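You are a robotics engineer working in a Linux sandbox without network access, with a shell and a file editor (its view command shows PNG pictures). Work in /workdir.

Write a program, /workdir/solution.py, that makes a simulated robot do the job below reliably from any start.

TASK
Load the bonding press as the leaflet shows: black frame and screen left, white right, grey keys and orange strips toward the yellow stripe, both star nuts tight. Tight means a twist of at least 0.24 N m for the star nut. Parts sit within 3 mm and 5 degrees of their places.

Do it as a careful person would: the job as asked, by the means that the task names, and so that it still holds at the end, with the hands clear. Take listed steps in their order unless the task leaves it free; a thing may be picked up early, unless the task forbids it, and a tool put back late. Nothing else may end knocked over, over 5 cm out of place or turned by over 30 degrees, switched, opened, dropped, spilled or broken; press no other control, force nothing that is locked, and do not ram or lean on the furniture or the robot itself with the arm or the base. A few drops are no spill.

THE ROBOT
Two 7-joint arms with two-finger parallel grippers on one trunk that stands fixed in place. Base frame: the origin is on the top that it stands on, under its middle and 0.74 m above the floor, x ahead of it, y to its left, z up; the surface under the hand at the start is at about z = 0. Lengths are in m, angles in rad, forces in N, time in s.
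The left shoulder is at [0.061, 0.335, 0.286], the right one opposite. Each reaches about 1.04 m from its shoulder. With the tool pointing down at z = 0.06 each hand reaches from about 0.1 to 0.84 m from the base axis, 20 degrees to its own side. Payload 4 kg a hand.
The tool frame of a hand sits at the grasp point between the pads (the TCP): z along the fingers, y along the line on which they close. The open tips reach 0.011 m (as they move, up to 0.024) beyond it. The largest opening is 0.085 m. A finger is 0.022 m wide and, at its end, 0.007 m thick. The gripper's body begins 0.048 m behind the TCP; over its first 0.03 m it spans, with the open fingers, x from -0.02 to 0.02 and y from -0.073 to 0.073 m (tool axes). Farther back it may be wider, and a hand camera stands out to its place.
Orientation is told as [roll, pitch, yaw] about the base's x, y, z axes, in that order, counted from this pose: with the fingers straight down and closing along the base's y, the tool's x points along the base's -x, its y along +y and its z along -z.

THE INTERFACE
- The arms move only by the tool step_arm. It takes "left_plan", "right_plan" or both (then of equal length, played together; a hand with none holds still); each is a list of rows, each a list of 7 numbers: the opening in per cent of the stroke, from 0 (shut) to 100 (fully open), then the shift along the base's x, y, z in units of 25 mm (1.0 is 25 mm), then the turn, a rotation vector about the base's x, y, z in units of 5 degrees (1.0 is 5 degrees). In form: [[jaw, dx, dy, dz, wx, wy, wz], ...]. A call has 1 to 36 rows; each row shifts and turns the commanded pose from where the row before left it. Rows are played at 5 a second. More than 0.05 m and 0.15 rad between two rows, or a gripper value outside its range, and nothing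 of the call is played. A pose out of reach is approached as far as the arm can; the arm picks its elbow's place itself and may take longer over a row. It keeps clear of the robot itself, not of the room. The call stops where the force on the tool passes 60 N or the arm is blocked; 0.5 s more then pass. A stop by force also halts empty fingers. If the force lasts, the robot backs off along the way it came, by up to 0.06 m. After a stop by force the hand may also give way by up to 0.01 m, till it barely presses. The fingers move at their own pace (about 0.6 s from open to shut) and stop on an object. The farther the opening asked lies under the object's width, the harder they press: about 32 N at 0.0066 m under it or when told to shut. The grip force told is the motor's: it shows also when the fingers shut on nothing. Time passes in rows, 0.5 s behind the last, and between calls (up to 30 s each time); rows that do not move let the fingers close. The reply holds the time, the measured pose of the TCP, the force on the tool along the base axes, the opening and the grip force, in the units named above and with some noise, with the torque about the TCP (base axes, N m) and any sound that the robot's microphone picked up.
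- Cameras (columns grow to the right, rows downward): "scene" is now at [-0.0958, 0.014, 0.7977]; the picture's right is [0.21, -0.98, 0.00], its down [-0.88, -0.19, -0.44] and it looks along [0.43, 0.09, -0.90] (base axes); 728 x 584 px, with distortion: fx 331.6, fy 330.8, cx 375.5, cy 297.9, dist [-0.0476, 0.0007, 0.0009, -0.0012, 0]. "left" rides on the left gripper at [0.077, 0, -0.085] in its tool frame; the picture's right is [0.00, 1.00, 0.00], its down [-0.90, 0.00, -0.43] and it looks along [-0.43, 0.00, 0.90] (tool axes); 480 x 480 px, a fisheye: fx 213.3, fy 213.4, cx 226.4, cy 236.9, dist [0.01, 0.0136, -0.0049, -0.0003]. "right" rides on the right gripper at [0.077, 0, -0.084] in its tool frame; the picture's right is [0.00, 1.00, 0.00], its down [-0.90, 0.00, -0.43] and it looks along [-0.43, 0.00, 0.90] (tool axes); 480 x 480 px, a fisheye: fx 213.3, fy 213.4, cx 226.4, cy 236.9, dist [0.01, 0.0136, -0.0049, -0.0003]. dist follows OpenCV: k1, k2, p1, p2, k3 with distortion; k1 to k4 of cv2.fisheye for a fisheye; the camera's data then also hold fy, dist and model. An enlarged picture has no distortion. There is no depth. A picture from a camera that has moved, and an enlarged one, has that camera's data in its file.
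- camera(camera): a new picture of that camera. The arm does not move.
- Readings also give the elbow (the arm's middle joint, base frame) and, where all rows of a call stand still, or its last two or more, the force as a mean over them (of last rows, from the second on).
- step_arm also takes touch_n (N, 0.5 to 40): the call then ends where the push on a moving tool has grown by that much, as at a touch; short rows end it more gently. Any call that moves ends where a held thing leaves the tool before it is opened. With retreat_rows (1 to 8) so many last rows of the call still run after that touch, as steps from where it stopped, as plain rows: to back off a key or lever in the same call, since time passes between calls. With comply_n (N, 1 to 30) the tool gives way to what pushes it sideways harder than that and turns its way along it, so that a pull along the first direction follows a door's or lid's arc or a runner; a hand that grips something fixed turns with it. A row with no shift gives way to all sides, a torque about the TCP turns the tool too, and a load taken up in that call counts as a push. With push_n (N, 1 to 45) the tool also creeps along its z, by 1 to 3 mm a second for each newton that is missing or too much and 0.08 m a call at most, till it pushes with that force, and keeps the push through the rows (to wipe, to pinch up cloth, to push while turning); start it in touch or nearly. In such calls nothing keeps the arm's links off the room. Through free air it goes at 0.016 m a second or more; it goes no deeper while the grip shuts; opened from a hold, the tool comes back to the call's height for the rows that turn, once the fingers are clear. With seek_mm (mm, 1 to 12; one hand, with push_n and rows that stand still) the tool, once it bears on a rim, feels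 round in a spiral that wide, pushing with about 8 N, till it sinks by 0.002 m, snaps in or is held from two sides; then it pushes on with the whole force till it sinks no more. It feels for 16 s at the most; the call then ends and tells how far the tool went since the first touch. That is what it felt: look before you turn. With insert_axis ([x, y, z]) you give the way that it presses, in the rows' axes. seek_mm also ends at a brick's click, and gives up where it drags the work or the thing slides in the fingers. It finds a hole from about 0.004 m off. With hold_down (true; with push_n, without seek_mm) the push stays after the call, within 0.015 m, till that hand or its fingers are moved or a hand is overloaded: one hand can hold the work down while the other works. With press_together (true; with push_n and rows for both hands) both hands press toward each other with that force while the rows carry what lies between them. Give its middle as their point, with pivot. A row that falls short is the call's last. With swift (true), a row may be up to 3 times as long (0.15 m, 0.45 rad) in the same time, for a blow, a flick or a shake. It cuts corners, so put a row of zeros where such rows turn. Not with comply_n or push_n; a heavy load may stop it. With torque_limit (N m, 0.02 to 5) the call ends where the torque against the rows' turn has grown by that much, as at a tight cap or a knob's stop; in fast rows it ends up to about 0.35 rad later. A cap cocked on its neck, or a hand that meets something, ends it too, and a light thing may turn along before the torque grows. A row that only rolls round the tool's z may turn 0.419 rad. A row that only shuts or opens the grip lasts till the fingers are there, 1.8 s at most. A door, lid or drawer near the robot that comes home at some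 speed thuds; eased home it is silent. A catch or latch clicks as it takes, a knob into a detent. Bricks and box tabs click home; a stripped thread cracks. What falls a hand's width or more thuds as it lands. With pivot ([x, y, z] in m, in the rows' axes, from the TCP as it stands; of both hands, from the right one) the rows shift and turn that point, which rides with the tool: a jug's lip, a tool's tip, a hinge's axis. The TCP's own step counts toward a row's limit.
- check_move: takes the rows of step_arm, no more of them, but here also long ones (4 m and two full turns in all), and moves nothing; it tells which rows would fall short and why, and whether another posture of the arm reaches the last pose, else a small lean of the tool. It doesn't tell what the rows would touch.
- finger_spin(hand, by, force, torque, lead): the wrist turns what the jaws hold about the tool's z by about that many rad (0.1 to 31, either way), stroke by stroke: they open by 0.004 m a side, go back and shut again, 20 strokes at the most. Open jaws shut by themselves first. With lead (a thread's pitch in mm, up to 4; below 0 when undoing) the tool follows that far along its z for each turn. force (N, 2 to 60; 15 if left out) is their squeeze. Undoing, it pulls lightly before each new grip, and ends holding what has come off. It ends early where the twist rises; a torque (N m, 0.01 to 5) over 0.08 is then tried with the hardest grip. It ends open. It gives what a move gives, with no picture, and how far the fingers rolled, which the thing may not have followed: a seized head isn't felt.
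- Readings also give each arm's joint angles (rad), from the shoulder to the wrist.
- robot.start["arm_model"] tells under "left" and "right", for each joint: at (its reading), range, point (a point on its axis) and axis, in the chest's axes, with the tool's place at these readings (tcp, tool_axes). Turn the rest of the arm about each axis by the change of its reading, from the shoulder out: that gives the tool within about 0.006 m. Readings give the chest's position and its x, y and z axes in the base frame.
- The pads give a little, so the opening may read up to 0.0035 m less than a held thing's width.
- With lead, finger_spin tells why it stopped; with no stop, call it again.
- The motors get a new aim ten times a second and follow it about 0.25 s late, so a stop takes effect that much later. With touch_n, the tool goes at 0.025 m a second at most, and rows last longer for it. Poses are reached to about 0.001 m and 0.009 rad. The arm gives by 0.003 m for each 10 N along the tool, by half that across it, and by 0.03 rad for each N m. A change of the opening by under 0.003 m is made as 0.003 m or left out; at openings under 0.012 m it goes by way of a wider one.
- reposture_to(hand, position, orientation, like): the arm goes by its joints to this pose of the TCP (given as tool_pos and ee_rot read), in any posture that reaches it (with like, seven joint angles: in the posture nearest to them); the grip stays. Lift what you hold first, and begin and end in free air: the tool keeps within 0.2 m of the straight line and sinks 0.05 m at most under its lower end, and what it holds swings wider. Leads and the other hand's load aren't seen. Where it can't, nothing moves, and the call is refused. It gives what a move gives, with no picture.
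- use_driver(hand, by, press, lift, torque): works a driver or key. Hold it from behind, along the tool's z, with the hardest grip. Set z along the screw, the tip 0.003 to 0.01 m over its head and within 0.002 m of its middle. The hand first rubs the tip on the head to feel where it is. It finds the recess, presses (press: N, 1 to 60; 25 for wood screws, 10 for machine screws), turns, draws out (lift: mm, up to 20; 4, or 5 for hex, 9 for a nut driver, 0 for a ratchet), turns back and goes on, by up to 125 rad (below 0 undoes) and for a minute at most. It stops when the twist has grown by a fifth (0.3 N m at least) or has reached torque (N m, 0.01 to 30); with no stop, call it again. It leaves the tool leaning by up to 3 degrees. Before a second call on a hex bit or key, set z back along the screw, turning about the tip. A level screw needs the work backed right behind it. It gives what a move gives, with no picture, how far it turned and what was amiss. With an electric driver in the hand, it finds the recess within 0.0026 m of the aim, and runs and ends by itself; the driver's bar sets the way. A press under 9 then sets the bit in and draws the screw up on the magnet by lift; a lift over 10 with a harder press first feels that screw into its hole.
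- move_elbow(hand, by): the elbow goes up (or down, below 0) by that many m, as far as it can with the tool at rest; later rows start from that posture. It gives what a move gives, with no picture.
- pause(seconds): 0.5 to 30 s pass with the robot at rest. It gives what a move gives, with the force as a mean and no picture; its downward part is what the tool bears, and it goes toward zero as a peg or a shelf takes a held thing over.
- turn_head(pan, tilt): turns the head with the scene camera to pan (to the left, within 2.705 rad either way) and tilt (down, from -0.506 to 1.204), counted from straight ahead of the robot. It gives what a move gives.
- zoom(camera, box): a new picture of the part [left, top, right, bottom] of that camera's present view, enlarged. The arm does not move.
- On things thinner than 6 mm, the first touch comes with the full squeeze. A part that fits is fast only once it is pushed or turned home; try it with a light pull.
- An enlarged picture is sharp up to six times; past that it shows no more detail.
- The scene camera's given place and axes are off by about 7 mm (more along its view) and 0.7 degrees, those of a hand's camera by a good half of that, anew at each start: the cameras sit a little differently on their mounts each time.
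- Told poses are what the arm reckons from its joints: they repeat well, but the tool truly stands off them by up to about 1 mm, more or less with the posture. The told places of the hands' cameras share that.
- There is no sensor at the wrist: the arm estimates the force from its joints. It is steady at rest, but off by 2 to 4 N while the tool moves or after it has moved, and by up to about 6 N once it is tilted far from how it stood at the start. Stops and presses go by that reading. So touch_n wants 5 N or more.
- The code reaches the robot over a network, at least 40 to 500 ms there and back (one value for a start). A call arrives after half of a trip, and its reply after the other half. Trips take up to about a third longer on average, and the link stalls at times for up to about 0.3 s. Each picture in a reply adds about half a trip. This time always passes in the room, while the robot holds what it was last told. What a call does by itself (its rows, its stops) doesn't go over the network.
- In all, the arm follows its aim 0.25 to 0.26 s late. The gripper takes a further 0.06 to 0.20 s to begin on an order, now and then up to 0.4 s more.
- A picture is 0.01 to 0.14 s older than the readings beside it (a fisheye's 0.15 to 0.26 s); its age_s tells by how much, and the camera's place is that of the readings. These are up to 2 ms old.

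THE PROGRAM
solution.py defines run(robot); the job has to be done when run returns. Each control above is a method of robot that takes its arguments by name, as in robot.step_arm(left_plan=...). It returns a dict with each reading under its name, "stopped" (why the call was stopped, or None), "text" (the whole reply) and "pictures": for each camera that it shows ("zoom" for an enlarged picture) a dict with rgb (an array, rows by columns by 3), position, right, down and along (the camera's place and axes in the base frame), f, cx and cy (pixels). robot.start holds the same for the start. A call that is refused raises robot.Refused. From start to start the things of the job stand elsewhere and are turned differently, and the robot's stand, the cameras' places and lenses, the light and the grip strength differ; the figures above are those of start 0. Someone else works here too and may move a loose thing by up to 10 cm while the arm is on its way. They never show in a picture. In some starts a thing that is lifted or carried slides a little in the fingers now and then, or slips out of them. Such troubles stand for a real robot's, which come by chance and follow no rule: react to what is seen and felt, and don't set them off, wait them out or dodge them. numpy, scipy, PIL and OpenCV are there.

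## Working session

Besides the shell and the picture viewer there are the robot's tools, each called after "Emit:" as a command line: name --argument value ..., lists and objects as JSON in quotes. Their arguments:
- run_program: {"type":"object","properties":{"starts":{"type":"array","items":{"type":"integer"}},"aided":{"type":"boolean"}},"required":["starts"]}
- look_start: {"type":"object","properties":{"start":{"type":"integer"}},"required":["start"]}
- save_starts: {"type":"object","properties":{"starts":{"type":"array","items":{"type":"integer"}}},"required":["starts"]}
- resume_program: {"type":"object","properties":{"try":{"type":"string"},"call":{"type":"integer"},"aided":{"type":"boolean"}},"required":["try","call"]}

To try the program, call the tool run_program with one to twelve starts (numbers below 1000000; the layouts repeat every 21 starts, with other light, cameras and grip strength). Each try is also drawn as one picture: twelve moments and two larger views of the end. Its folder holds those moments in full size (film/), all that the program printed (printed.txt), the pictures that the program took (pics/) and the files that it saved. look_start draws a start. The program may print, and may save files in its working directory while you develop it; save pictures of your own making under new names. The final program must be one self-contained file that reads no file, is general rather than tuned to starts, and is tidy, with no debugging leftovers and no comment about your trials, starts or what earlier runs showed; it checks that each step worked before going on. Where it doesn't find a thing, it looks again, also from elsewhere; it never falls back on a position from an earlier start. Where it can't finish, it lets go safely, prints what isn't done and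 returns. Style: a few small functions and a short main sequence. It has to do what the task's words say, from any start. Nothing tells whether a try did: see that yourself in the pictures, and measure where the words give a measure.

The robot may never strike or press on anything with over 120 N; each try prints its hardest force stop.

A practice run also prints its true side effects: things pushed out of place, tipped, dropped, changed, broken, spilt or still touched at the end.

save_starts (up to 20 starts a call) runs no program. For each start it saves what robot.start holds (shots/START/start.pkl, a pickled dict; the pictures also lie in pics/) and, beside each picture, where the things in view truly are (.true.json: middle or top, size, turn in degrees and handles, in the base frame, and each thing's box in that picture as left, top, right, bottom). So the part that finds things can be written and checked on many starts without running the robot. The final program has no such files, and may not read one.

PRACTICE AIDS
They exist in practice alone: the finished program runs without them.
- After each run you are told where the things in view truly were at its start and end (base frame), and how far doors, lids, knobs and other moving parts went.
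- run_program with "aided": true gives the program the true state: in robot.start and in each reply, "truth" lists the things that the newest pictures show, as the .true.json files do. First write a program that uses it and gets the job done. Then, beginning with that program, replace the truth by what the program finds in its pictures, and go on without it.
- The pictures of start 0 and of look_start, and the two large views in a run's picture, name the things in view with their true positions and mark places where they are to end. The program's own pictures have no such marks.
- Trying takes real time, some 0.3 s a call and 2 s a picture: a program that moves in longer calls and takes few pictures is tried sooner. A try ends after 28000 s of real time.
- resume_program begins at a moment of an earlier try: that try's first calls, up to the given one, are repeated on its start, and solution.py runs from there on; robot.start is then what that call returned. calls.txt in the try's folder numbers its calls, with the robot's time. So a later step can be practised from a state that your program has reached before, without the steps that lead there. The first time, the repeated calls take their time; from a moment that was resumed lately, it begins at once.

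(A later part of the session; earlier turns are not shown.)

Emit:
run_program --starts '[42,43,44,45,46,47,48,49,50,51,52,53]' --aided false

```text
start 42: the program ran to its end; ended at 1418 s after 615 calls; force stops 0; side effects: none; picture: runs/040_start42/film.png
truly, at the start (base frame, m): alignment mould middle [0.072, 0.583, 0.014], turned 100.0 degrees; black phone frame middle [0.237, 0.364, 0.017], turned -95.0 degrees; black front screen middle [0.39, 0.445, 0.016], turned 85.0 degrees; silicone pad middle [0.218, -0.08, 0.017], turned -102.0 degrees; pressure block middle [0.385, -0.071, 0.01], turned -94.0 degrees; alignment mould middle [0.236, -0.382, 0.014], turned -115.0 degrees; white phone frame middle [0.244, 0.458, 0.017], turned 85.0 degrees; white front screen middle [0.382, 0.352, 0.016], turned -95.0 degrees; silicone pad middle [0.198, -0.171, 0.017], turned -102.0 degrees; pressure block middle [0.393, -0.174, 0.01], turned -106.0 degrees; bridge bar middle [0.417, 0.146, 0.006], turned -85.0 degrees; star nut middle [0.337, 0.56, 0.01], turned 124.0 degrees; star nut middle [0.329, -0.259, 0.01], turned 152.0 degrees; sealed ampelvo carton middle [0.611, 0.46, 0.051], turned -91.0 degrees; sealed ampelvo carton middle [0.619, 0.59, 0.051], turned -88.0 degrees; press leaflet middle [0.573, 0.162, 0.133], turned -92.0 degrees
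truly, at the end (base frame, m): alignment mould middle [0.258, 0.202, 0.03], turned 90.0 degrees; black phone frame middle [0.258, 0.202, 0.027], turned -90.0 degrees; black front screen middle [0.258, 0.202, 0.031], turned -90.0 degrees; silicone pad middle [0.258, 0.203, 0.035], turned -90.0 degrees; pressure block middle [0.258, 0.203, 0.048], turned -90.0 degrees; alignment mould middle [0.258, 0.098, 0.03], turned -90.0 degrees; white phone frame middle [0.258, 0.099, 0.027], turned -90.0 degrees; white front screen middle [0.258, 0.098, 0.031], turned -90.0 degrees; silicone pad middle [0.259, 0.098, 0.035], turned -90.0 degrees; pressure block middle [0.258, 0.099, 0.048], turned -90.0 degrees; bridge bar middle [0.258, 0.15, 0.064], turned -90.0 degrees; star nut middle [0.258, 0.272, 0.08], turned 58.0 degrees; star nut middle [0.258, 0.028, 0.08], turned 177.0 degrees; ribbed screen rest middle [0.31, 0.405, 0.007], turned -95.0 degrees; ribbed mat rest middle [0.208, -0.125, 0.007], turned -102.0 degrees; sealed cragfil carton middle [0.617, -0.285, 0.052], turned -92.0 degrees
.31, -0.14] None
   SPIN [1325.6, 597] 12.566 5 [0.2578, 0.0275, 0.1039] [1.534, 0.581, 0.688, 1.941, -0.513, 0.806, -3.002] [0.02, -0.05, -0.09] None
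   SPIN [1391.1, 598] 10.088 6 [0.2581, 0.0281, 0.1025] [0.887, 0.534, -0.227, 1.911, 0.145, 0.721, -0.375] [-0.01, -0.02, -0.04] the twist at the wrist rose to the torque asked for
      jaws 0: width 35.2 squeeze 32.6 z 102.9 F [-0.2, 0.3, -0.2] tq before -0.01
      jaws 48: width 47.6 squeeze 0.1 z 102.6 F [-1.1, 0.6, -0.2] tq before 0.39
 [606] resists -> True q=0.69/10 #154 truth ? [31.0, 31.0, 31.1, 31.1, 27.3, 27.4, 27.3, 27.2]
      jaws 42: width 41.6 squeeze 0.0 z 102.6 F [-1.1, 0.6, -0.1] tq before -0.19
 [611] look_at <nut [258.66  28.43  69.6  147.18  -0.01   0.01]> -> view q=0.85/2 #155 truth ?
 [613] sight -> [257.94 151.3    0.19   0.19   0.02  -0.01] q=0.76/1 #155
 [613] inspect -> seated truth ? lies [ 0.29 -0.49 -0.61 26.99 -0.    0.  ]
The press is loaded and both nuts are tight.
END [1417.5, 615] real 698 s cpu 47

start 43: the program ran to its end; ended at 1340 s after 692 calls; force stops 0; side effects: none; picture: runs/040_start43/film.png
truly, at the start (base frame, m): alignment mould middle [0.201, 0.632, 0.014], turned -123.0 degrees; black phone frame middle [0.19, 0.382, 0.017], turned -85.0 degrees; black front screen middle [0.327, 0.489, 0.016], turned 95.0 degrees; silicone pad middle [0.176, -0.038, 0.017], turned -86.0 degrees; pressure block middle [0.355, -0.056, 0.01], turned -102.0 degrees; alignment mould middle [0.222, -0.328, 0.014], turned -114.0 degrees; white phone frame middle [0.182, 0.475, 0.017], turned 95.0 degrees; white front screen middle [0.336, 0.395, 0.016], turned -85.0 degrees; silicone pad middle [0.183, -0.131, 0.017], turned -86.0 degrees; pressure block middle [0.373, -0.182, 0.01], turned -100.0 degrees; bridge bar middle [0.363, 0.168, 0.006], turned -92.0 degrees; star nut middle [0.453, 0.5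, 0.01], turned -30.0 degrees; star nut middle [0.48, -0.158, 0.01], turned -73.0 degrees; press leaflet middle [0.583, 0.127, 0.133], turned -90.0 degrees; sealed ampelvo carton middle [0.611, 0.46, 0.051], turned -92.0 degrees; sealed ampelvo carton middle [0.619, 0.59, 0.051], turned -88.0 degrees
truly, at the end (base frame, m): alignment mould middle [0.258, 0.202, 0.03], turned 90.0 degrees; black phone frame middle [0.258, 0.202, 0.027], turned -90.0 degrees; black front screen middle [0.258, 0.202, 0.031], turned -90.0 degrees; silicone pad middle [0.257, 0.203, 0.035], turned -90.0 degrees; pressure block middle [0.259, 0.202, 0.048], turned -90.0 degrees; alignment mould middle [0.258, 0.098, 0.03], turned -90.0 degrees; white phone frame middle [0.258, 0.098, 0.027], turned -90.0 degrees; white front screen middle [0.258, 0.099, 0.031], turned -90.0 degrees; silicone pad middle [0.258, 0.099, 0.035], turned -90.0 degrees; pressure block middle [0.259, 0.099, 0.048], turned -90.0 degrees; bridge bar middle [0.258, 0.151, 0.064], turned -90.0 degrees; star nut middle [0.258, 0.272, 0.08], turned -64.0 degrees; star nut middle [0.258, 0.028, 0.08], turned -63.0 degrees; ribbed screen rest middle [0.256, 0.435, 0.007], turned -85.0 degrees; sealed cragfil carton middle [0.617, -0.285, 0.052], turned -93.0 degrees; sealed ampelvo carton middle [0.619, 0.59, 0.051], turned -88.0 degrees
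.95] [-0.05, -0.1, -0.02] None
   SPIN [1262.8, 674] 12.566 5 [0.2585, 0.0278, 0.1023] [1.541, 0.592, 0.71, 1.943, -0.548, 0.813, -2.979] [-0.05, -0.14, -0.04] None
   SPIN [1316.6, 675] 8.29 5 [0.2585, 0.0277, 0.1009] [1.203, 0.517, 0.229, 1.941, -0.22, 0.705, -1.635] [-0.1, -0.11, -0.23] the twist at the wrist rose to the torque asked for
      jaws 0: width 34.7 squeeze 30.8 z 101.1 F [-0.6, -0.2, 0.2] tq before -0.06
      jaws 48: width 48.3 squeeze 0.0 z 101.1 F [1.2, 0.7, 0.7] tq before 0.45
 [683] resists -> True q=0.78/10 #169 truth ? [29.1, 29.1, 29.1, 29.1, 27.2, 27.2, 27.2]
      jaws 42: width 42.3 squeeze 0.0 z 101.1 F [1.2, 0.7, 0.7] tq before -0.16
 [688] look_at <nut [257.64  27.45  69.92  87.3   -0.    -0.01]> -> view q=0.77/2 #170 truth ?
 [690] sight -> [258.21 150.76   0.25   0.02   0.01  -0.  ] q=0.77/1 #170
 [690] inspect -> seated truth ? lies [-0.62 -0.91 -0.33 27.28 -0.02 -0.  ]
The press is loaded and both nuts are tight.
END [1339.8, 692] real 690 s cpu 50

start 44: the program ran to its end; ended at 1247 s after 586 calls; force stops 0; side effects: none; picture: runs/040_start44/film.png
truly, at the start (base frame, m): alignment mould middle [0.229, 0.351, 0.014], turned -108.0 degrees; black phone frame middle [0.197, 0.068, 0.017], turned -78.0 degrees; black front screen middle [0.321, 0.19, 0.016], turned 102.0 degrees; silicone pad middle [0.192, -0.35, 0.017], turned -81.0 degrees; pressure block middle [0.392, -0.355, 0.01], turned -92.0 degrees; alignment mould middle [0.105, -0.602, 0.014], turned -124.0 degrees; white phone frame middle [0.178, 0.16, 0.017], turned 102.0 degrees; white front screen middle [0.34, 0.098, 0.016], turned -78.0 degrees; silicone pad middle [0.207, -0.443, 0.017], turned -81.0 degrees; pressure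 block middle [0.372, -0.69, 0.01], turned -8.0 degrees; bridge bar middle [0.414, -0.15, 0.006], turned -84.0 degrees; star nut middle [0.448, 0.264, 0.01], turned 83.0 degrees; star nut middle [0.259, -0.557, 0.01], turned 41.0 degrees; press leaflet middle [0.589, -0.156, 0.133], turned -87.0 degrees; sealed ampelvo carton middle [0.611, 0.16, 0.051], turned -92.0 degrees; sealed cragfil carton middle [0.621, -0.455, 0.052], turned -89.0 degrees
truly, at the end (base frame, m): alignment mould middle [0.258, -0.098, 0.03], turned -90.0 degrees; black phone frame middle [0.258, -0.098, 0.027], turned -90.0 degrees; black front screen middle [0.259, -0.097, 0.031], turned -90.0 degrees; silicone pad middle [0.259, -0.098, 0.035], turned -90.0 degrees; pressure block middle [0.259, -0.098, 0.048], turned -90.0 degrees; alignment mould middle [0.258, -0.202, 0.03], turned -90.0 degrees; white phone frame middle [0.259, -0.202, 0.027], turned -90.0 degrees; white front screen middle [0.258, -0.202, 0.031], turned -90.0 degrees; silicone pad middle [0.259, -0.203, 0.035], turned -91.0 degrees; pressure block middle [0.258, -0.202, 0.048], turned 90.0 degrees; bridge bar middle [0.259, -0.151, 0.064], turned -90.0 degrees; star nut middle [0.258, -0.028, 0.08], turned 3.0 degrees; star nut middle [0.258, -0.272, 0.08], turned 58.0 degrees; ribbed screen rest middle [0.256, 0.128, 0.007], turned -78.0 degrees; sealed cragfil carton middle [0.617, -0.585, 0.052], turned -93.0 degrees; sealed ampelvo carton middle [0.619, 0.29, 0.051], turned -88.0 degrees
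, -0.1, 0.44] None
   SPIN [1155.4, 568] 12.566 5 [0.2593, -0.2726, 0.1024] [0.962, 1.068, -0.766, 0.997, 0.684, 1.29, 2.744] [-0.09, -0.01, 0.42] None
   SPIN [1222.1, 569] 10.542 6 [0.2584, -0.2715, 0.1006] [1.145, 0.969, -0.253, 1.007, 0.225, 1.189, 0.414] [0.14, -0.1, 0.26] the twist at the wrist rose to the torque asked for
      jaws 0: width 34.8 squeeze 28.0 z 100.7 F [0.9, 0.2, 0.3] tq before 0.06
      jaws 48: width 47.6 squeeze 0.1 z 100.6 F [-0.3, 0.4, -1.3] tq before 0.57
 [577] resists -> True q=0.72/10 #144 truth ? [31.9, 31.9, 31.9, 32.0, 28.2, 28.2, 28.3]
      jaws 42: width 41.6 squeeze 0.1 z 100.6 F [-0.3, 0.4, -1.2] tq before 0.06
 [582] look_at <nut [ 258.59 -272.1    70.13  148.32    0.02    0.02]> -> view q=0.79/2 #145 truth ?
 [584] sight -> [ 258.83 -150.23    0.25    0.05    0.     -0.  ] q=0.76/1 #145
 [584] inspect -> seated truth ? lies [-0.35  0.52 -0.12 28.27  0.01 -0.02]
The press is loaded and both nuts are tight.
END [1247.3, 586] real 631 s cpu 40

start 45: the program ran to its end; ended at 1388 s after 635 calls; force stops 0; side effects: none; picture: runs/040_start45/film.png
truly, at the start (base frame, m): alignment mould middle [0.341, 0.68, 0.014], turned 84.0 degrees; black phone frame middle [0.234, 0.361, 0.017], turned -81.0 degrees; black front screen middle [0.364, 0.476, 0.016], turned 99.0 degrees; silicone pad middle [0.19, -0.053, 0.017], turned -116.0 degrees; pressure block middle [0.408, -0.293, 0.01], turned -119.0 degrees; alignment mould middle [0.244, -0.351, 0.014], turned 60.0 degrees; white phone frame middle [0.22, 0.454, 0.017], turned 99.0 degrees; white front screen middle [0.379, 0.383, 0.016], turned -81.0 degrees; silicone pad middle [0.15, -0.138, 0.017], turned -116.0 degrees; pressure block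 middle [0.457, -0.145, 0.01], turned -90.0 degrees; bridge bar middle [0.403, 0.137, 0.006], turned -76.0 degrees; star nut middle [0.362, 0.58, 0.01], turned 135.0 degrees; star nut middle [0.428, -0.046, 0.01], turned 99.0 degrees; press leaflet middle [0.564, 0.153, 0.133], turned -89.0 degrees; ribbed screen rest middle [0.296, 0.418, 0.007], turned -81.0 degrees; sealed ampelvo carton middle [0.611, 0.46, 0.051], turned -92.0 degrees
truly, at the end (base frame, m): alignment mould middle [0.258, 0.202, 0.03], turned 90.0 degrees; black phone frame middle [0.258, 0.203, 0.027], turned -90.0 degrees; black front screen middle [0.258, 0.203, 0.031], turned -90.0 degrees; silicone pad middle [0.258, 0.203, 0.035], turned -90.0 degrees; pressure block middle [0.259, 0.099, 0.048], turned -90.0 degrees; alignment mould middle [0.258, 0.098, 0.03], turned 90.0 degrees; white phone frame middle [0.258, 0.099, 0.027], turned -90.0 degrees; white front screen middle [0.258, 0.099, 0.031], turned -90.0 degrees; silicone pad middle [0.259, 0.098, 0.035], turned -90.0 degrees; pressure block middle [0.259, 0.202, 0.048], turned -90.0 degrees; bridge bar middle [0.258, 0.149, 0.064], turned -90.0 degrees; star nut middle [0.258, 0.272, 0.08], turned 61.0 degrees; star nut middle [0.258, 0.028, 0.08], turned 125.0 degrees; ribbed screen rest middle [0.296, 0.418, 0.007], turned -81.0 degrees; sealed cragfil carton middle [0.617, -0.285, 0.052], turned -93.0 degrees; sealed ampelvo carton middle [0.619, 0.59, 0.051], turned -88.0 degrees
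.12, 0.04, 0.12] None
   SPIN [1292.0, 617] 12.566 5 [0.258, 0.0281, 0.104] [1.564, 0.59, 0.716, 1.939, -0.517, 0.812, -3.044] [0.02, -0.05, 0.08] None
   SPIN [1361.8, 618] 11.188 6 [0.258, 0.0283, 0.1034] [1.36, 0.541, 0.415, 1.918, -0.297, 0.764, -2.197] [-0.19, -0.01, 0.14] the twist at the wrist rose to the torque asked for
      jaws 0: width 35.3 squeeze 20.4 z 103.9 F [-0.6, -0.3, 0.9] tq before 0.01
      jaws 48: width 48.4 squeeze 0.0 z 103.4 F [-0.9, 0.9, 0.0] tq before 0.19
 [626] resists -> True q=0.77/10 #161 truth ? [35.8, 35.8, 35.8, 35.5, 35.5, 35.5, 35.5, 35.5]
      jaws 42: width 42.5 squeeze 0.1 z 103.4 F [-0.9, 0.9, 0.0] tq before 0.09
 [631] look_at <nut [257.86  27.36  70.25  95.49  -0.01  -0.01]> -> view q=0.91/1 #162 truth ?
 [633] sight -> [257.61 150.2    0.35   0.12   0.     0.  ] q=0.80/1 #162
 [633] inspect -> seated truth ? lies [ -0.    -0.45  -0.1  -24.62  -0.01   0.01]
The press is loaded and both nuts are tight.
END [1387.6, 635] real 709 s cpu 50

start 46: the program ran to its end; ended at 1444 s after 643 calls; force stops 0; side effects: none; picture: runs/040_start46/film.png
truly, at the start (base frame, m): alignment mould middle [0.426, 0.444, 0.014], turned 82.0 degrees; black phone frame middle [0.253, 0.155, 0.017], turned -87.0 degrees; black front screen middle [0.394, 0.257, 0.016], turned 93.0 degrees; silicone pad middle [0.229, -0.283, 0.017], turned -83.0 degrees; pressure block middle [0.399, -0.261, 0.01], turned -86.0 degrees; alignment mould middle [0.277, -0.532, 0.014], turned 71.0 degrees; white phone frame middle [0.248, 0.249, 0.017], turned 93.0 degrees; white front screen middle [0.399, 0.163, 0.016], turned -87.0 degrees; silicone pad middle [0.241, -0.376, 0.017], turned -83.0 degrees; pressure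 block middle [0.405, -0.371, 0.01], turned -126.0 degrees; bridge bar middle [0.411, -0.063, 0.006], turned -80.0 degrees; star nut middle [0.3, 0.352, 0.01], turned 163.0 degrees; star nut middle [0.464, -0.518, 0.01], turned 175.0 degrees; press leaflet middle [0.598, -0.028, 0.133], turned -85.0 degrees; ribbed mat rest middle [0.235, -0.33, 0.007], turned -83.0 degrees; ribbed screen rest middle [0.321, 0.206, 0.007], turned -87.0 degrees
truly, at the end (base frame, m): alignment mould middle [0.258, 0.002, 0.03], turned 90.0 degrees; black phone frame middle [0.258, 0.002, 0.027], turned -90.0 degrees; black front screen middle [0.258, 0.002, 0.031], turned -90.0 degrees; silicone pad middle [0.258, 0.001, 0.035], turned -90.0 degrees; pressure block middle [0.257, 0.001, 0.048], turned -90.0 degrees; alignment mould middle [0.258, -0.102, 0.03], turned 90.0 degrees; white phone frame middle [0.258, -0.102, 0.027], turned -90.0 degrees; white front screen middle [0.259, -0.101, 0.031], turned -90.0 degrees; silicone pad middle [0.259, -0.101, 0.035], turned -90.0 degrees; pressure block middle [0.259, -0.101, 0.048], turned -90.0 degrees; bridge bar middle [0.258, -0.05, 0.064], turned -90.0 degrees; star nut middle [0.258, 0.072, 0.08], turned 1.0 degrees; star nut middle [0.258, -0.172, 0.08], turned 180.0 degrees; ribbed mat rest middle [0.235, -0.33, 0.007], turned -83.0 degrees; ribbed screen rest middle [0.321, 0.206, 0.007], turned -87.0 degrees; sealed cragfil carton middle [0.617, -0.485, 0.052], turned -93.0 degrees
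 [0.3, -0.01, -0.06] None
   SPIN [1342.3, 624] 12.566 5 [0.2579, -0.1722, 0.1032] [1.674, 1.037, 1.829, 2.435, -1.035, 1.325, -3.061] [0.31, -0.18, 0.0] None
   SPIN [1409.2, 625] 10.088 6 [0.2581, -0.1719, 0.1018] [1.491, 0.398, 1.075, 2.438, -0.66, 0.604, -0.679] [0.2, -0.06, -0.05] the twist at the wrist rose to the torque asked for
      jaws 0: width 34.4 squeeze 27.5 z 101.4 F [-1.3, -1.9, 2.1] tq before -0.1
      jaws 48: width 47.7 squeeze 0.0 z 101.5 F [-3.0, -1.2, 0.2] tq before 0.08
 [633] resists -> True q=0.81/10 #160 truth ? [30.6, 30.6, 30.6, 30.6, 30.0, 30.0]
      jaws 42: width 41.6 squeeze 0.2 z 101.5 F [-2.8, -1.3, 0.2] tq before 0.03
 [638] look_at <nut [ 257.64 -171.87   69.92  149.94    0.02   -0.02]> -> view q=0.72/108 #161 truth ?
 [640] sight -> [257.16 -49.63   0.76   0.4    0.    -0.  ] q=0.77/1 #161
 [640] inspect -> seated truth ? lies [-0.39  0.16 -0.84 29.54 -0.03 -0.01]
The press is loaded and both nuts are tight.
END [1443.4, 643] real 711 s cpu 45

start 47: the program ran to its end; ended at 1345 s after 679 calls; force stops 0; side effects: none; picture: runs/040_start47/film.png
truly, at the start (base frame, m): alignment mould middle [0.179, 0.524, 0.014], turned -146.0 degrees; black phone frame middle [0.214, 0.259, 0.017], turned -90.0 degrees; black front screen middle [0.36, 0.354, 0.016], turned 90.0 degrees; silicone pad middle [0.219, -0.162, 0.017], turned -101.0 degrees; pressure block middle [0.446, -0.073, 0.01], turned -9.0 degrees; alignment mould middle [0.251, -0.442, 0.014], turned -42.0 degrees; white phone frame middle [0.214, 0.353, 0.017], turned 90.0 degrees; white front screen middle [0.36, 0.26, 0.016], turned -90.0 degrees; silicone pad middle [0.202, -0.254, 0.017], turned -101.0 degrees; pressure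 block middle [0.428, -0.245, 0.01], turned -101.0 degrees; bridge bar middle [0.372, 0.058, 0.006], turned -88.0 degrees; star nut middle [0.455, 0.508, 0.01], turned 151.0 degrees; star nut middle [0.37, -0.367, 0.01], turned -73.0 degrees; press leaflet middle [0.612, 0.063, 0.133], turned -93.0 degrees; sealed ampelvo carton middle [0.611, 0.36, 0.051], turned -91.0 degrees; sealed cragfil carton middle [0.621, -0.255, 0.052], turned -89.0 degrees
truly, at the end (base frame, m): alignment mould middle [0.258, 0.102, 0.03], turned 90.0 degrees; black phone frame middle [0.258, 0.102, 0.027], turned -90.0 degrees; black front screen middle [0.257, 0.102, 0.031], turned -90.0 degrees; silicone pad middle [0.257, 0.102, 0.035], turned -90.0 degrees; pressure block middle [0.257, 0.102, 0.048], turned -90.0 degrees; alignment mould middle [0.258, -0.002, 0.03], turned -90.0 degrees; white phone frame middle [0.259, -0.002, 0.027], turned -90.0 degrees; white front screen middle [0.259, -0.002, 0.031], turned -90.0 degrees; silicone pad middle [0.259, -0.001, 0.035], turned -90.0 degrees; pressure block middle [0.258, -0.001, 0.048], turned -90.0 degrees; bridge bar middle [0.258, 0.05, 0.064], turned -90.0 degrees; star nut middle [0.258, 0.172, 0.08], turned 60.0 degrees; star nut middle [0.258, -0.072, 0.08], turned -63.0 degrees; ribbed screen rest middle [0.284, 0.307, 0.007], turned -90.0 degrees; ribbed mat rest middle [0.211, -0.208, 0.007], turned -101.0 degrees; sealed cragfil carton middle [0.617, -0.385, 0.052], turned -92.0 degrees
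.17, -0.13, 0.02] None
   SPIN [1262.6, 660] 12.566 5 [0.2575, -0.0722, 0.1015] [1.724, 0.592, 1.126, 2.22, -0.759, 0.798, -3.07] [0.03, 0.02, -0.04] None
   SPIN [1316.3, 661] 8.744 5 [0.2572, -0.0722, 0.0994] [1.485, 0.456, 0.747, 2.218, -0.506, 0.641, -2.199] [-0.02, 0.24, 0.08] the twist at the wrist rose to the torque asked for
      jaws 0: width 35.0 squeeze 26.7 z 99.2 F [-2.0, -2.7, 2.7] tq before -0.05
      jaws 48: width 48.3 squeeze 0.1 z 99.2 F [-1.9, -1.1, -1.3] tq before 0.79
 [669] resists -> True q=0.79/10 #161 truth ? [29.7, 29.7, 29.7, 29.7, 26.6, 26.7, 26.6, 26.7]
      jaws 42: width 42.6 squeeze 0.1 z 99.1 F [-1.9, -1.1, -1.3] tq before 0.03
 [674] look_at <nut [257.66 -72.27  70.56  86.61   0.01  -0.02]> -> view q=0.94/1 #162 truth ?
 [676] sight -> [258.06  50.07   0.15  -0.03   0.01  -0.02] q=0.81/1 #162
 [676] inspect -> seated truth ? lies [-0.34  0.04  0.38 26.64 -0.02 -0.01]
The press is loaded and both nuts are tight.
END [1344.7, 679] real 702 s cpu 56

start 48: the program ran to its end; ended at 1329 s after 609 calls; force stops 0; side effects: none; picture: runs/040_start48/film.png
truly, at the start (base frame, m): alignment mould middle [0.176, 0.649, 0.014], turned 106.0 degrees; black phone frame middle [0.213, 0.385, 0.017], turned -88.0 degrees; black front screen middle [0.356, 0.484, 0.016], turned 92.0 degrees; silicone pad middle [0.197, -0.099, 0.017], turned -103.0 degrees; pressure block middle [0.347, -0.082, 0.01], turned -92.0 degrees; alignment mould middle [0.249, -0.365, 0.014], turned -161.0 degrees; white phone frame middle [0.21, 0.479, 0.017], turned 92.0 degrees; white front screen middle [0.359, 0.39, 0.016], turned -88.0 degrees; silicone pad middle [0.177, -0.19, 0.017], turned -103.0 degrees; pressure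 block middle [0.368, -0.217, 0.01], turned -89.0 degrees; bridge bar middle [0.37, 0.145, 0.006], turned -92.0 degrees; star nut middle [0.398, 0.641, 0.01], turned -101.0 degrees; star nut middle [0.436, -0.309, 0.01], turned -4.0 degrees; sealed ampelvo carton middle [0.611, 0.46, 0.051], turned -92.0 degrees; ribbed screen rest middle [0.282, 0.434, 0.007], turned -88.0 degrees; press leaflet middle [0.61, 0.17, 0.133], turned -93.0 degrees
truly, at the end (base frame, m): alignment mould middle [0.258, 0.202, 0.03], turned 90.0 degrees; black phone frame middle [0.258, 0.202, 0.027], turned -90.0 degrees; black front screen middle [0.257, 0.202, 0.031], turned -90.0 degrees; silicone pad middle [0.257, 0.202, 0.035], turned -90.0 degrees; pressure block middle [0.257, 0.203, 0.048], turned -90.0 degrees; alignment mould middle [0.258, 0.098, 0.03], turned -90.0 degrees; white phone frame middle [0.258, 0.098, 0.027], turned -90.0 degrees; white front screen middle [0.258, 0.098, 0.031], turned -90.0 degrees; silicone pad middle [0.259, 0.099, 0.035], turned -91.0 degrees; pressure block middle [0.259, 0.099, 0.048], turned -90.0 degrees; bridge bar middle [0.258, 0.15, 0.064], turned -90.0 degrees; star nut middle [0.258, 0.272, 0.08], turned -178.0 degrees; star nut middle [0.258, 0.028, 0.08], turned -1.0 degrees; ribbed screen rest middle [0.282, 0.434, 0.007], turned -88.0 degrees; ribbed mat rest middle [0.187, -0.145, 0.007], turned -103.0 degrees; sealed cragfil carton middle [0.617, -0.285, 0.052], turned -93.0 degrees
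39, 0.572, 0.689, 1.953, -0.518, 0.789, -3.004] [0.18, -0.11, 0.1] None
   SPIN [1234.2, 591] 11.519 6 [0.2597, 0.0275, 0.1043] [1.196, 0.51, 0.199, 1.936, -0.162, 0.707, -1.587] [0.15, 0.06, 0.13] None
   SPIN [1303.4, 592] 11.17 7 [0.258, 0.0285, 0.1047] [1.553, 0.574, 0.702, 1.96, -0.527, 0.78, -3.026] [0.09, -0.05, 0.06] None
      jaws 0: width 34.0 squeeze 25.6 z 104.2 F [-0.5, -4.7, -0.2] tq before 0.15
      jaws 48: width 48.3 squeeze 0.0 z 103.8 F [-0.7, -1.4, -0.2] tq before 0.25
 [600] resists -> True q=0.90/10 #151 truth ? [29.0, 29.1, 29.1, 29.1, 28.9, 28.9, 28.9, 28.9]
      jaws 42: width 42.3 squeeze 0.2 z 103.7 F [-0.7, -1.5, -0.3] tq before 0.06
 [605] look_at <nut [258.5   28.07  70.15  88.79  -0.01  -0.  ]> -> view q=0.91/1 #152 truth ?
 [607] sight -> [258.73 150.67   0.56   0.02   0.01   0.01] q=0.77/1 #152
 [607] inspect -> seated truth ? lies [-0.3  -0.2  -0.4  28.76 -0.01 -0.  ]
The press is loaded and both nuts are tight.
END [1329.2, 609] real 703 s cpu 42

start 49: the program ran to its end; ended at 1306 s after 616 calls; force stops 0; side effects: none; picture: runs/040_start49/film.png
truly, at the start (base frame, m): alignment mould middle [0.225, 0.314, 0.014], turned 82.0 degrees; black phone frame middle [0.152, 0.044, 0.017], turned -85.0 degrees; black front screen middle [0.29, 0.149, 0.016], turned 95.0 degrees; silicone pad middle [0.203, -0.374, 0.017], turned -85.0 degrees; pressure block middle [0.36, -0.351, 0.01], turned 100.0 degrees; alignment mould middle [0.183, -0.622, 0.014], turned 60.0 degrees; white phone frame middle [0.145, 0.138, 0.017], turned 95.0 degrees; white front screen middle [0.298, 0.056, 0.016], turned -85.0 degrees; silicone pad middle [0.212, -0.467, 0.017], turned -85.0 degrees; pressure block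 middle [0.457, -0.468, 0.01], turned -87.0 degrees; bridge bar middle [0.418, -0.159, 0.006], turned -104.0 degrees; star nut middle [0.366, 0.298, 0.01], turned -114.0 degrees; star nut middle [0.399, -0.598, 0.01], turned 140.0 degrees; press leaflet middle [0.596, -0.147, 0.133], turned -86.0 degrees; ribbed mat rest middle [0.208, -0.42, 0.007], turned -85.0 degrees; sealed cragfil carton middle [0.621, -0.455, 0.052], turned -89.0 degrees
truly, at the end (base frame, m): alignment mould middle [0.258, -0.098, 0.03], turned 90.0 degrees; black phone frame middle [0.259, -0.097, 0.027], turned -90.0 degrees; black front screen middle [0.258, -0.097, 0.031], turned -90.0 degrees; silicone pad middle [0.259, -0.098, 0.035], turned -90.0 degrees; pressure block middle [0.258, -0.097, 0.048], turned 90.0 degrees; alignment mould middle [0.258, -0.202, 0.03], turned 90.0 degrees; white phone frame middle [0.258, -0.202, 0.027], turned -90.0 degrees; white front screen middle [0.258, -0.202, 0.031], turned -90.0 degrees; silicone pad middle [0.259, -0.201, 0.035], turned -90.0 degrees; pressure block middle [0.258, -0.202, 0.048], turned 90.0 degrees; bridge bar middle [0.257, -0.151, 0.064], turned -90.0 degrees; star nut middle [0.258, -0.028, 0.08], turned 171.0 degrees; star nut middle [0.258, -0.272, 0.08], turned 114.0 degrees; ribbed mat rest middle [0.208, -0.42, 0.007], turned -85.0 degrees; sealed cragfil carton middle [0.617, -0.585, 0.052], turned -92.0 degrees; ribbed screen rest middle [0.218, 0.096, 0.007], turned -85.0 degrees
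, 0.38, -0.02] None
   SPIN [1215.2, 598] 12.566 5 [0.2579, -0.2722, 0.1034] [0.963, 1.073, -0.775, 0.984, 0.689, 1.307, 2.761] [0.11, 0.35, -0.05] None
   SPIN [1279.3, 599] 9.634 6 [0.2576, -0.2724, 0.1013] [1.154, 0.984, -0.262, 0.97, 0.246, 1.229, 0.48] [0.18, 0.47, 0.03] the twist at the wrist rose to the torque asked for
      jaws 0: width 34.3 squeeze 40.4 z 101.2 F [1.2, -1.0, 2.7] tq before 0.01
      jaws 48: width 48.0 squeeze 0.1 z 101.1 F [2.4, -0.6, 1.5] tq before 0.32
 [607] resists -> True q=0.70/10 #150 truth ? [26.8, 26.9, 26.9, 23.3, 23.3, 23.2, 23.2]
      jaws 42: width 42.0 squeeze 0.1 z 101.1 F [2.3, -0.6, 1.3] tq before -0.12
 [612] look_at <nut [ 258.07 -271.8    69.67   83.4     0.01   -0.01]> -> view q=0.72/108 #151 truth ?
 [614] sight -> [ 258.8  -149.89    0.32   -0.38    0.01    0.  ] q=0.77/1 #151
 [614] inspect -> seated truth ? lies [ 0.07  0.49 -0.65 23.78 -0.01 -0.02]
The press is loaded and both nuts are tight.
END [1306.4, 616] real 695 s cpu 40

start 50: the program ran to its end; ended at 1416 s after 622 calls; force stops 0; side effects: none; picture: runs/040_start50/film.png
truly, at the start (base frame, m): alignment mould middle [0.292, 0.336, 0.014], turned -157.0 degrees; black phone frame middle [0.139, 0.058, 0.017], turned -91.0 degrees; black front screen middle [0.287, 0.15, 0.016], turned 89.0 degrees; silicone pad middle [0.201, -0.385, 0.017], turned -93.0 degrees; pressure block middle [0.38, -0.674, 0.01], turned 116.0 degrees; alignment mould middle [0.079, -0.65, 0.014], turned 50.0 degrees; white phone frame middle [0.141, 0.152, 0.017], turned 89.0 degrees; white front screen middle [0.285, 0.056, 0.016], turned -91.0 degrees; silicone pad middle [0.195, -0.479, 0.017], turned -93.0 degrees; pressure block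 middle [0.357, -0.447, 0.01], turned -77.0 degrees; bridge bar middle [0.398, -0.106, 0.006], turned -90.0 degrees; star nut middle [0.404, 0.279, 0.01], turned -30.0 degrees; star nut middle [0.314, -0.569, 0.01], turned -168.0 degrees; press leaflet middle [0.552, -0.156, 0.133], turned -85.0 degrees; sealed ampelvo carton middle [0.611, 0.16, 0.051], turned -92.0 degrees; sealed cragfil carton middle [0.617, -0.585, 0.052], turned -93.0 degrees
truly, at the end (base frame, m): alignment mould middle [0.258, -0.098, 0.03], turned -90.0 degrees; black phone frame middle [0.258, -0.098, 0.027], turned -90.0 degrees; black front screen middle [0.259, -0.098, 0.031], turned -90.0 degrees; silicone pad middle [0.259, -0.099, 0.035], turned -90.0 degrees; pressure block middle [0.258, -0.202, 0.048], turned -90.0 degrees; alignment mould middle [0.258, -0.202, 0.03], turned 90.0 degrees; white phone frame middle [0.258, -0.202, 0.027], turned -90.0 degrees; white front screen middle [0.258, -0.202, 0.031], turned -90.0 degrees; silicone pad middle [0.259, -0.202, 0.035], turned -90.0 degrees; pressure block middle [0.259, -0.099, 0.048], turned -90.0 degrees; bridge bar middle [0.258, -0.151, 0.064], turned -90.0 degrees; star nut middle [0.258, -0.028, 0.08], turned -117.0 degrees; star nut middle [0.258, -0.272, 0.08], turned -180.0 degrees; ribbed mat rest middle [0.198, -0.432, 0.007], turned -93.0 degrees; ribbed screen rest middle [0.21, 0.104, 0.007], turned -91.0 degrees; sealed cragfil carton middle [0.617, -0.585, 0.052], turned -93.0 degrees
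, -0.07] None
   SPIN [1329.7, 604] 12.566 5 [0.2582, -0.2729, 0.1035] [0.983, 1.086, -0.759, 0.942, 0.677, 1.346, 2.766] [-0.39, -0.2, -0.15] None
   SPIN [1383.9, 605] 8.744 5 [0.2589, -0.272, 0.103] [1.07, 1.021, -0.475, 0.948, 0.417, 1.278, 1.419] [-0.22, -0.07, 0.03] the twist at the wrist rose to the torque asked for
      jaws 0: width 35.2 squeeze 30.0 z 103.1 F [-1.8, 3.4, 2.6] tq before 0.01
      jaws 48: width 48.0 squeeze 0.0 z 103.1 F [1.4, 0.6, 0.8] tq before 0.25
 [613] resists -> True q=0.69/10 #157 truth ? [30.5, 30.4, 30.5, 30.6, 29.7, 29.7, 29.8]
      jaws 42: width 42.0 squeeze 0.0 z 103.1 F [1.3, 0.6, 0.7] tq before -0.04
 [618] look_at <nut [ 258.33 -271.87   69.83   89.68    0.01    0.01]> -> view q=0.63/108 #158 truth ?
 [620] sight -> [ 258.83 -149.73    0.32   -0.64    0.     -0.01] q=0.72/1 #158
 [620] inspect -> seated truth ? lies [  0.86   0.26  -0.5  -29.68   0.    -0.  ]
The press is loaded and both nuts are tight.
END [1415.7, 622] real 741 s cpu 59

start 51: the program ran to its end; ended at 1231 s after 568 calls; force stops 0; side effects: none; picture: runs/040_start51/film.png
truly, at the start (base frame, m): alignment mould middle [0.207, 0.413, 0.014], turned 176.0 degrees; black phone frame middle [0.205, 0.165, 0.017], turned -86.0 degrees; black front screen middle [0.344, 0.268, 0.016], turned 94.0 degrees; silicone pad middle [0.193, -0.278, 0.017], turned -82.0 degrees; pressure block middle [0.407, -0.268, 0.01], turned -97.0 degrees; alignment mould middle [0.228, -0.546, 0.014], turned 165.0 degrees; white phone frame middle [0.199, 0.258, 0.017], turned 94.0 degrees; white front screen middle [0.351, 0.174, 0.016], turned -86.0 degrees; silicone pad middle [0.207, -0.371, 0.017], turned -82.0 degrees; pressure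 block middle [0.368, -0.356, 0.01], turned -96.0 degrees; bridge bar middle [0.415, -0.05, 0.006], turned -91.0 degrees; star nut middle [0.325, 0.367, 0.01], turned 113.0 degrees; star nut middle [0.35, -0.502, 0.01], turned -141.0 degrees; sealed cragfil carton middle [0.617, -0.485, 0.052], turned -92.0 degrees; sealed cragfil carton middle [0.621, -0.355, 0.052], turned -89.0 degrees; press leaflet middle [0.601, -0.056, 0.133], turned -86.0 degrees
truly, at the end (base frame, m): alignment mould middle [0.258, 0.002, 0.03], turned 90.0 degrees; black phone frame middle [0.258, 0.002, 0.027], turned -90.0 degrees; black front screen middle [0.258, 0.002, 0.031], turned -90.0 degrees; silicone pad middle [0.258, 0.002, 0.035], turned -90.0 degrees; pressure block middle [0.258, 0.002, 0.048], turned -90.0 degrees; alignment mould middle [0.258, -0.102, 0.03], turned -90.0 degrees; white phone frame middle [0.258, -0.102, 0.027], turned -90.0 degrees; white front screen middle [0.258, -0.102, 0.031], turned -90.0 degrees; silicone pad middle [0.258, -0.102, 0.035], turned -90.0 degrees; pressure block middle [0.259, -0.102, 0.048], turned -90.0 degrees; bridge bar middle [0.258, -0.05, 0.064], turned -90.0 degrees; star nut middle [0.258, 0.072, 0.08], turned -5.0 degrees; star nut middle [0.258, -0.172, 0.08], turned -125.0 degrees; ribbed screen rest middle [0.272, 0.216, 0.007], turned -86.0 degrees; ribbed mat rest middle [0.2, -0.324, 0.007], turned -82.0 degrees; sealed ampelvo carton middle [0.619, 0.39, 0.051], turned -88.0 degrees
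.0, 0.07, 0.02] None
   SPIN [1141.7, 549] 12.566 5 [0.258, -0.1723, 0.1048] [1.672, 1.025, 1.833, 2.436, -1.031, 1.321, -3.065] [0.06, -0.13, -0.02] None
   SPIN [1197.2, 550] 8.762 5 [0.2578, -0.172, 0.1043] [1.71, 0.833, 1.679, 2.442, -0.991, 1.084, -2.267] [0.23, -0.02, 0.09] the twist at the wrist rose to the torque asked for
      jaws 0: width 34.6 squeeze 40.5 z 104.2 F [0.3, -2.1, -1.1] tq before -0.01
      jaws 48: width 47.9 squeeze 0.0 z 104.2 F [-1.1, -1.0, 0.6] tq before 0.22
 [558] resists -> True q=0.68/10 #143 truth ? [29.7, 29.7, 29.7, 29.7, 25.3, 25.3, 25.2]
      jaws 42: width 42.1 squeeze 0.1 z 104.2 F [-1.0, -0.9, 0.5] tq before -0.02
 [563] look_at <nut [ 257.61 -171.93   70.03  144.99   -0.     -0.  ]> -> view q=0.80/2 #144 truth ?
 [565] sight -> [257.48 -49.75   0.88  -0.2    0.    -0.  ] q=0.73/1 #144
 [565] inspect -> seated truth ? lies [ 0.55  0.22 -0.85 25.19 -0.01  0.01]
The press is loaded and both nuts are tight.
END [1230.8, 568] real 659 s cpu 45

start 52: the program ran to its end; ended at 1362 s after 621 calls; force stops 0; side effects: none; picture: runs/040_start52/film.png
truly, at the start (base frame, m): alignment mould middle [0.259, 0.528, 0.014], turned -149.0 degrees; black phone frame middle [0.25, 0.275, 0.017], turned -92.0 degrees; black front screen middle [0.4, 0.363, 0.016], turned 88.0 degrees; silicone pad middle [0.206, -0.176, 0.017], turned -85.0 degrees; pressure block middle [0.372, -0.189, 0.01], turned -97.0 degrees; alignment mould middle [0.397, -0.407, 0.014], turned -83.0 degrees; white phone frame middle [0.254, 0.369, 0.017], turned 88.0 degrees; white front screen middle [0.396, 0.269, 0.016], turned -92.0 degrees; silicone pad middle [0.213, -0.27, 0.017], turned -85.0 degrees; pressure block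 middle [0.437, -0.299, 0.01], turned 97.0 degrees; bridge bar middle [0.434, 0.032, 0.006], turned -90.0 degrees; star nut middle [0.463, 0.508, 0.01], turned 87.0 degrees; star nut middle [0.22, -0.452, 0.01], turned -141.0 degrees; sealed cragfil carton middle [0.621, -0.255, 0.052], turned -89.0 degrees; press leaflet middle [0.606, 0.041, 0.133], turned -88.0 degrees; ribbed mat rest middle [0.21, -0.223, 0.007], turned -85.0 degrees
truly, at the end (base frame, m): alignment mould middle [0.258, 0.102, 0.03], turned 90.0 degrees; black phone frame middle [0.258, 0.102, 0.027], turned -90.0 degrees; black front screen middle [0.258, 0.102, 0.031], turned -90.0 degrees; silicone pad middle [0.258, 0.102, 0.035], turned -90.0 degrees; pressure block middle [0.259, 0.102, 0.048], turned -90.0 degrees; alignment mould middle [0.258, -0.002, 0.03], turned -90.0 degrees; white phone frame middle [0.258, -0.002, 0.027], turned -90.0 degrees; white front screen middle [0.258, -0.002, 0.031], turned -90.0 degrees; silicone pad middle [0.258, -0.001, 0.035], turned -90.0 degrees; pressure block middle [0.259, -0.002, 0.048], turned 90.0 degrees; bridge bar middle [0.258, 0.05, 0.064], turned -90.0 degrees; star nut middle [0.258, 0.172, 0.08], turned -13.0 degrees; star nut middle [0.258, -0.072, 0.08], turned -134.0 degrees; ribbed screen rest middle [0.322, 0.319, 0.007], turned -92.0 degrees; ribbed mat rest middle [0.21, -0.223, 0.007], turned -85.0 degrees; sealed cragfil carton middle [0.617, -0.385, 0.052], turned -92.0 degrees
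54 5 [0.2582, -0.0723, 0.1027] [1.171, 0.384, 0.347, 2.206, -0.255, 0.583, -1.183] [-0.09, -0.44, -0.05] the twist at the wrist rose to the torque asked for
      jaws 0: width 34.8 squeeze 42.7 z 103.0 F [0.5, -2.3, 0.1] tq before -0.13
      jaws 48: width 48.4 squeeze 0.0 z 103.1 F [-0.2, 0.6, 0.6] tq before 0.69
      jaws 0: width 34.5 squeeze 42.7 z 103.1 F [0.2, 1.4, 0.6] tq before -0.06
      jaws 48: width 48.1 squeeze 0.0 z 103.0 F [-0.7, -1.6, 0.1] tq before 0.57
 [611] resists -> True q=0.85/15 #157 truth ? [36.7, 36.7, 36.7, 36.6, 19.3, 19.2, 19.3, 19.3, 16.3, 16.2, 16.3]
      jaws 42: width 42.0 squeeze 0.0 z 103.0 F [-0.7, -1.6, 0.1] tq before 0.08
 [616] look_at <nut [258.01 -71.68  69.93  76.15  -0.01  -0.01]> -> view q=0.80/2 #158 truth ?
 [618] sight -> [258.59  50.73   0.36  -0.05   0.     0.  ] q=0.80/1 #158
 [618] inspect -> seated truth ? lies [-0.48 -0.01 -0.42 16.19 -0.02  0.  ]
The press is loaded and both nuts are tight.
END [1362.0, 621] real 708 s cpu 48

start 53: the program ran to its end; ended at 1383 s after 649 calls; force stops 0; side effects: none; picture: runs/040_start53/film.png
truly, at the start (base frame, m): alignment mould middle [0.257, 0.474, 0.014], turned -113.0 degrees; black phone frame middle [0.229, 0.152, 0.017], turned -91.0 degrees; black front screen middle [0.377, 0.242, 0.016], turned 89.0 degrees; silicone pad middle [0.233, -0.278, 0.017], turned -92.0 degrees; pressure block middle [0.388, -0.263, 0.01], turned -90.0 degrees; alignment mould middle [0.147, -0.538, 0.014], turned 152.0 degrees; white phone frame middle [0.231, 0.246, 0.017], turned 89.0 degrees; white front screen middle [0.375, 0.148, 0.016], turned -91.0 degrees; silicone pad middle [0.229, -0.372, 0.017], turned -92.0 degrees; pressure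 block middle [0.387, -0.424, 0.01], turned 165.0 degrees; bridge bar middle [0.405, -0.075, 0.006], turned -93.0 degrees; star nut middle [0.191, 0.352, 0.01], turned 15.0 degrees; star nut middle [0.482, -0.484, 0.01], turned 41.0 degrees; press leaflet middle [0.592, -0.056, 0.133], turned -88.0 degrees; sealed ampelvo carton middle [0.611, 0.26, 0.051], turned -91.0 degrees; ribbed screen rest middle [0.3, 0.197, 0.007], turned -91.0 degrees
truly, at the end (base frame, m): alignment mould middle [0.258, 0.002, 0.03], turned -90.0 degrees; black phone frame middle [0.258, 0.003, 0.027], turned -90.0 degrees; black front screen middle [0.257, 0.003, 0.031], turned -90.0 degrees; silicone pad middle [0.259, 0.002, 0.035], turned -90.0 degrees; pressure block middle [0.259, 0.002, 0.048], turned -90.0 degrees; alignment mould middle [0.258, -0.102, 0.03], turned -90.0 degrees; white phone frame middle [0.259, -0.102, 0.027], turned -90.0 degrees; white front screen middle [0.259, -0.102, 0.031], turned -90.0 degrees; silicone pad middle [0.259, -0.102, 0.035], turned -90.0 degrees; pressure block middle [0.259, -0.101, 0.048], turned -90.0 degrees; bridge bar middle [0.258, -0.049, 0.064], turned -90.0 degrees; star nut middle [0.258, 0.072, 0.08], turned -175.0 degrees; star nut middle [0.258, -0.172, 0.08], turned 57.0 degrees; ribbed mat rest middle [0.231, -0.325, 0.007], turned -92.0 degrees; ribbed screen rest middle [0.3, 0.197, 0.007], turned -91.0 degrees; sealed cragfil carton middle [0.617, -0.485, 0.052], turned -92.0 degrees
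.12, 0.03, 0.06] None
   SPIN [1288.2, 631] 11.519 6 [0.2593, -0.1714, 0.1015] [0.881, 0.836, -0.579, 1.424, 0.501, 1.042, 1.182] [-0.02, -0.24, -0.03] None
   SPIN [1358.4, 632] 7.645 8 [0.2581, -0.1723, 0.1042] [1.203, 0.754, 0.014, 1.421, -0.009, 0.99, -0.824] [0.03, -0.04, 0.04] the twist at the wrist rose to the torque asked for
      jaws 0: width 35.3 squeeze 21.7 z 104.5 F [2.5, 0.1, 0.7] tq before -0.14
      jaws 48: width 48.2 squeeze 0.1 z 104.3 F [-0.3, 1.6, -1.2] tq before 0.27
 [640] resists -> True q=0.85/10 #167 truth ? [27.0, 27.1, 27.1, 27.1, 26.6, 26.7, 26.7]
      jaws 42: width 42.5 squeeze 0.1 z 104.3 F [-0.4, 1.7, -1.2] tq before 0.01
 [645] look_at <nut [ 257.68 -172.04   70.62  146.72    0.01    0.01]> -> view q=0.84/2 #168 truth ?
 [647] sight -> [257.57 -49.93   0.79   0.03   0.     0.  ] q=0.81/1 #168
 [647] inspect -> seated truth ? lies [ 0.04  0.29 -0.18 26.68  0.   -0.02]
The press is loaded and both nuts are tight.
END [1382.5, 649] real 721 s cpu 61
```

```bash
cd /workdir && cp -r src src_040 && python3 sum.py 040 | grep -v "^###" | grep -E "SLIP|GONE|NOGR|NODR|MOVED|!|res-|CRASH|REFUS|STOP|ih0\.[0-4]|la0\.[0-4]|###" | tr -s ' ' | cut -c1-260 | head -50; grep -c "held thing left" runs/040*/printed.txt
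```

```text
 pad -1 @332 |R24/t-25 SLIP@357 s4.1! found@368 |R8/t-0 OK ? (0.8 -0.7 -0.1)
 block -1 @413 |R1/t-0 MOVED |R0/t-0 s0.1 astray |R0/t-0 OK ? (-0.4 0.7 0.3)
 pad -1 @359 |R18/t-20 MOVED |L9/t-0 s-0.0 OK ? (-0.1 0.4 -0.8)
 block -1 @432 |R1/t-0 MOVED |R1/t-0 GONE found@451 |R1/t-0 s0.4 OK ? (-0.2 0.1 -0.1)
 white screen -1 @271 |L3/t-0 SLIP@284 found@293 |L15/t-0 s-1.0 OK ? (0.2 -0.1 0.0) OK ? (0.3 0.9 0.1)
 bar 0 @466 |R0/t-0 GONE found@480 |L0/t-0 s1.2 OK ? (-1.6 0.5 1.0)
 block 1 @370 |R2/t-0 SLIP@383 found@391 |L10/t-5 s0.2 OK ? (-0.1 -0.6 0.3)
 black frame 1 @142 |R7/t-0 SLIP@155 found@163 |R51/t-10 s0.2 OK ? (0.1 0.3 0.1)
 white screen -1 @273 |L3/t-0 SLIP@287 found@296 |L3/t-0 s0.1 OK ? (0.2 0.0 0.3) OK ? (-0.3 -0.3 0.0)
 pad -1 @369 |L13/t-0 GONE found@380 |R24/t-25 s-0.3 OK ? (0.7 0.2 -0.5)
 block 1 @412 |R5/t-0/drag |R11/t-0 SLIP@440 found@448 |L13/t-0 s0.5 OK ? (-0.2 -0.1 0.0)
 bar 0 @517 |L0/t-0/drag |L0/t-0 SLIP@545 found@554 |R0/t-0 s0.3 OK ? (0.3 -0.6 0.8)
 black screen 1 @204 |L14/t5 SLIP@233 s-1.1 OK ? (0.2 -0.4 0.5) OK ? (0.5 -0.3 0.6)
 block 1 @360 |R2/t-0 MOVED |R2/t-0 s0.6 OK ? (-0.5 1.1 -0.0)
 block -1 @401 |R1/t-0 MOVED |R1/t-0 s0.8 OK ? (0.5 0.3 0.2)
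 mould -1 @105 |R5/t-10 SLIP@126 found@135 |L5/t-0 OK ? (-0.0 -0.0 -0.2)
 black screen 1 @214 |L4/t-0 SLIP@227 found@237 |L7/t-0 s-0.6 OK ? (-0.2 -0.1 0.1) OK ? (0.4 1.2 0.3)
 bar 0 @439 |L0/t-0 s10.2! s-0.8 astray |L0/t-0 OK ? (-1.6 -0.5 0.3)
 black screen 1 @239 |L4/t-0 SLIP@256 found@264 |L11/t-0 OK ? (-0.6 0.4 0.5) OK ? (-1.0 0.5 0.4)
runs/040_start42/printed.txt:1
runs/040_start43/printed.txt:0
runs/040_start44/printed.txt:0
runs/040_start45/printed.txt:1
runs/040_start46/printed.txt:1
runs/040_start47/printed.txt:4
runs/040_start48/printed.txt:1
runs/040_start49/printed.txt:2
runs/040_start50/printed.txt:0
runs/040_start51/printed.txt:0
runs/040_start52/printed.txt:0
runs/040_start53/printed.txt:1
```

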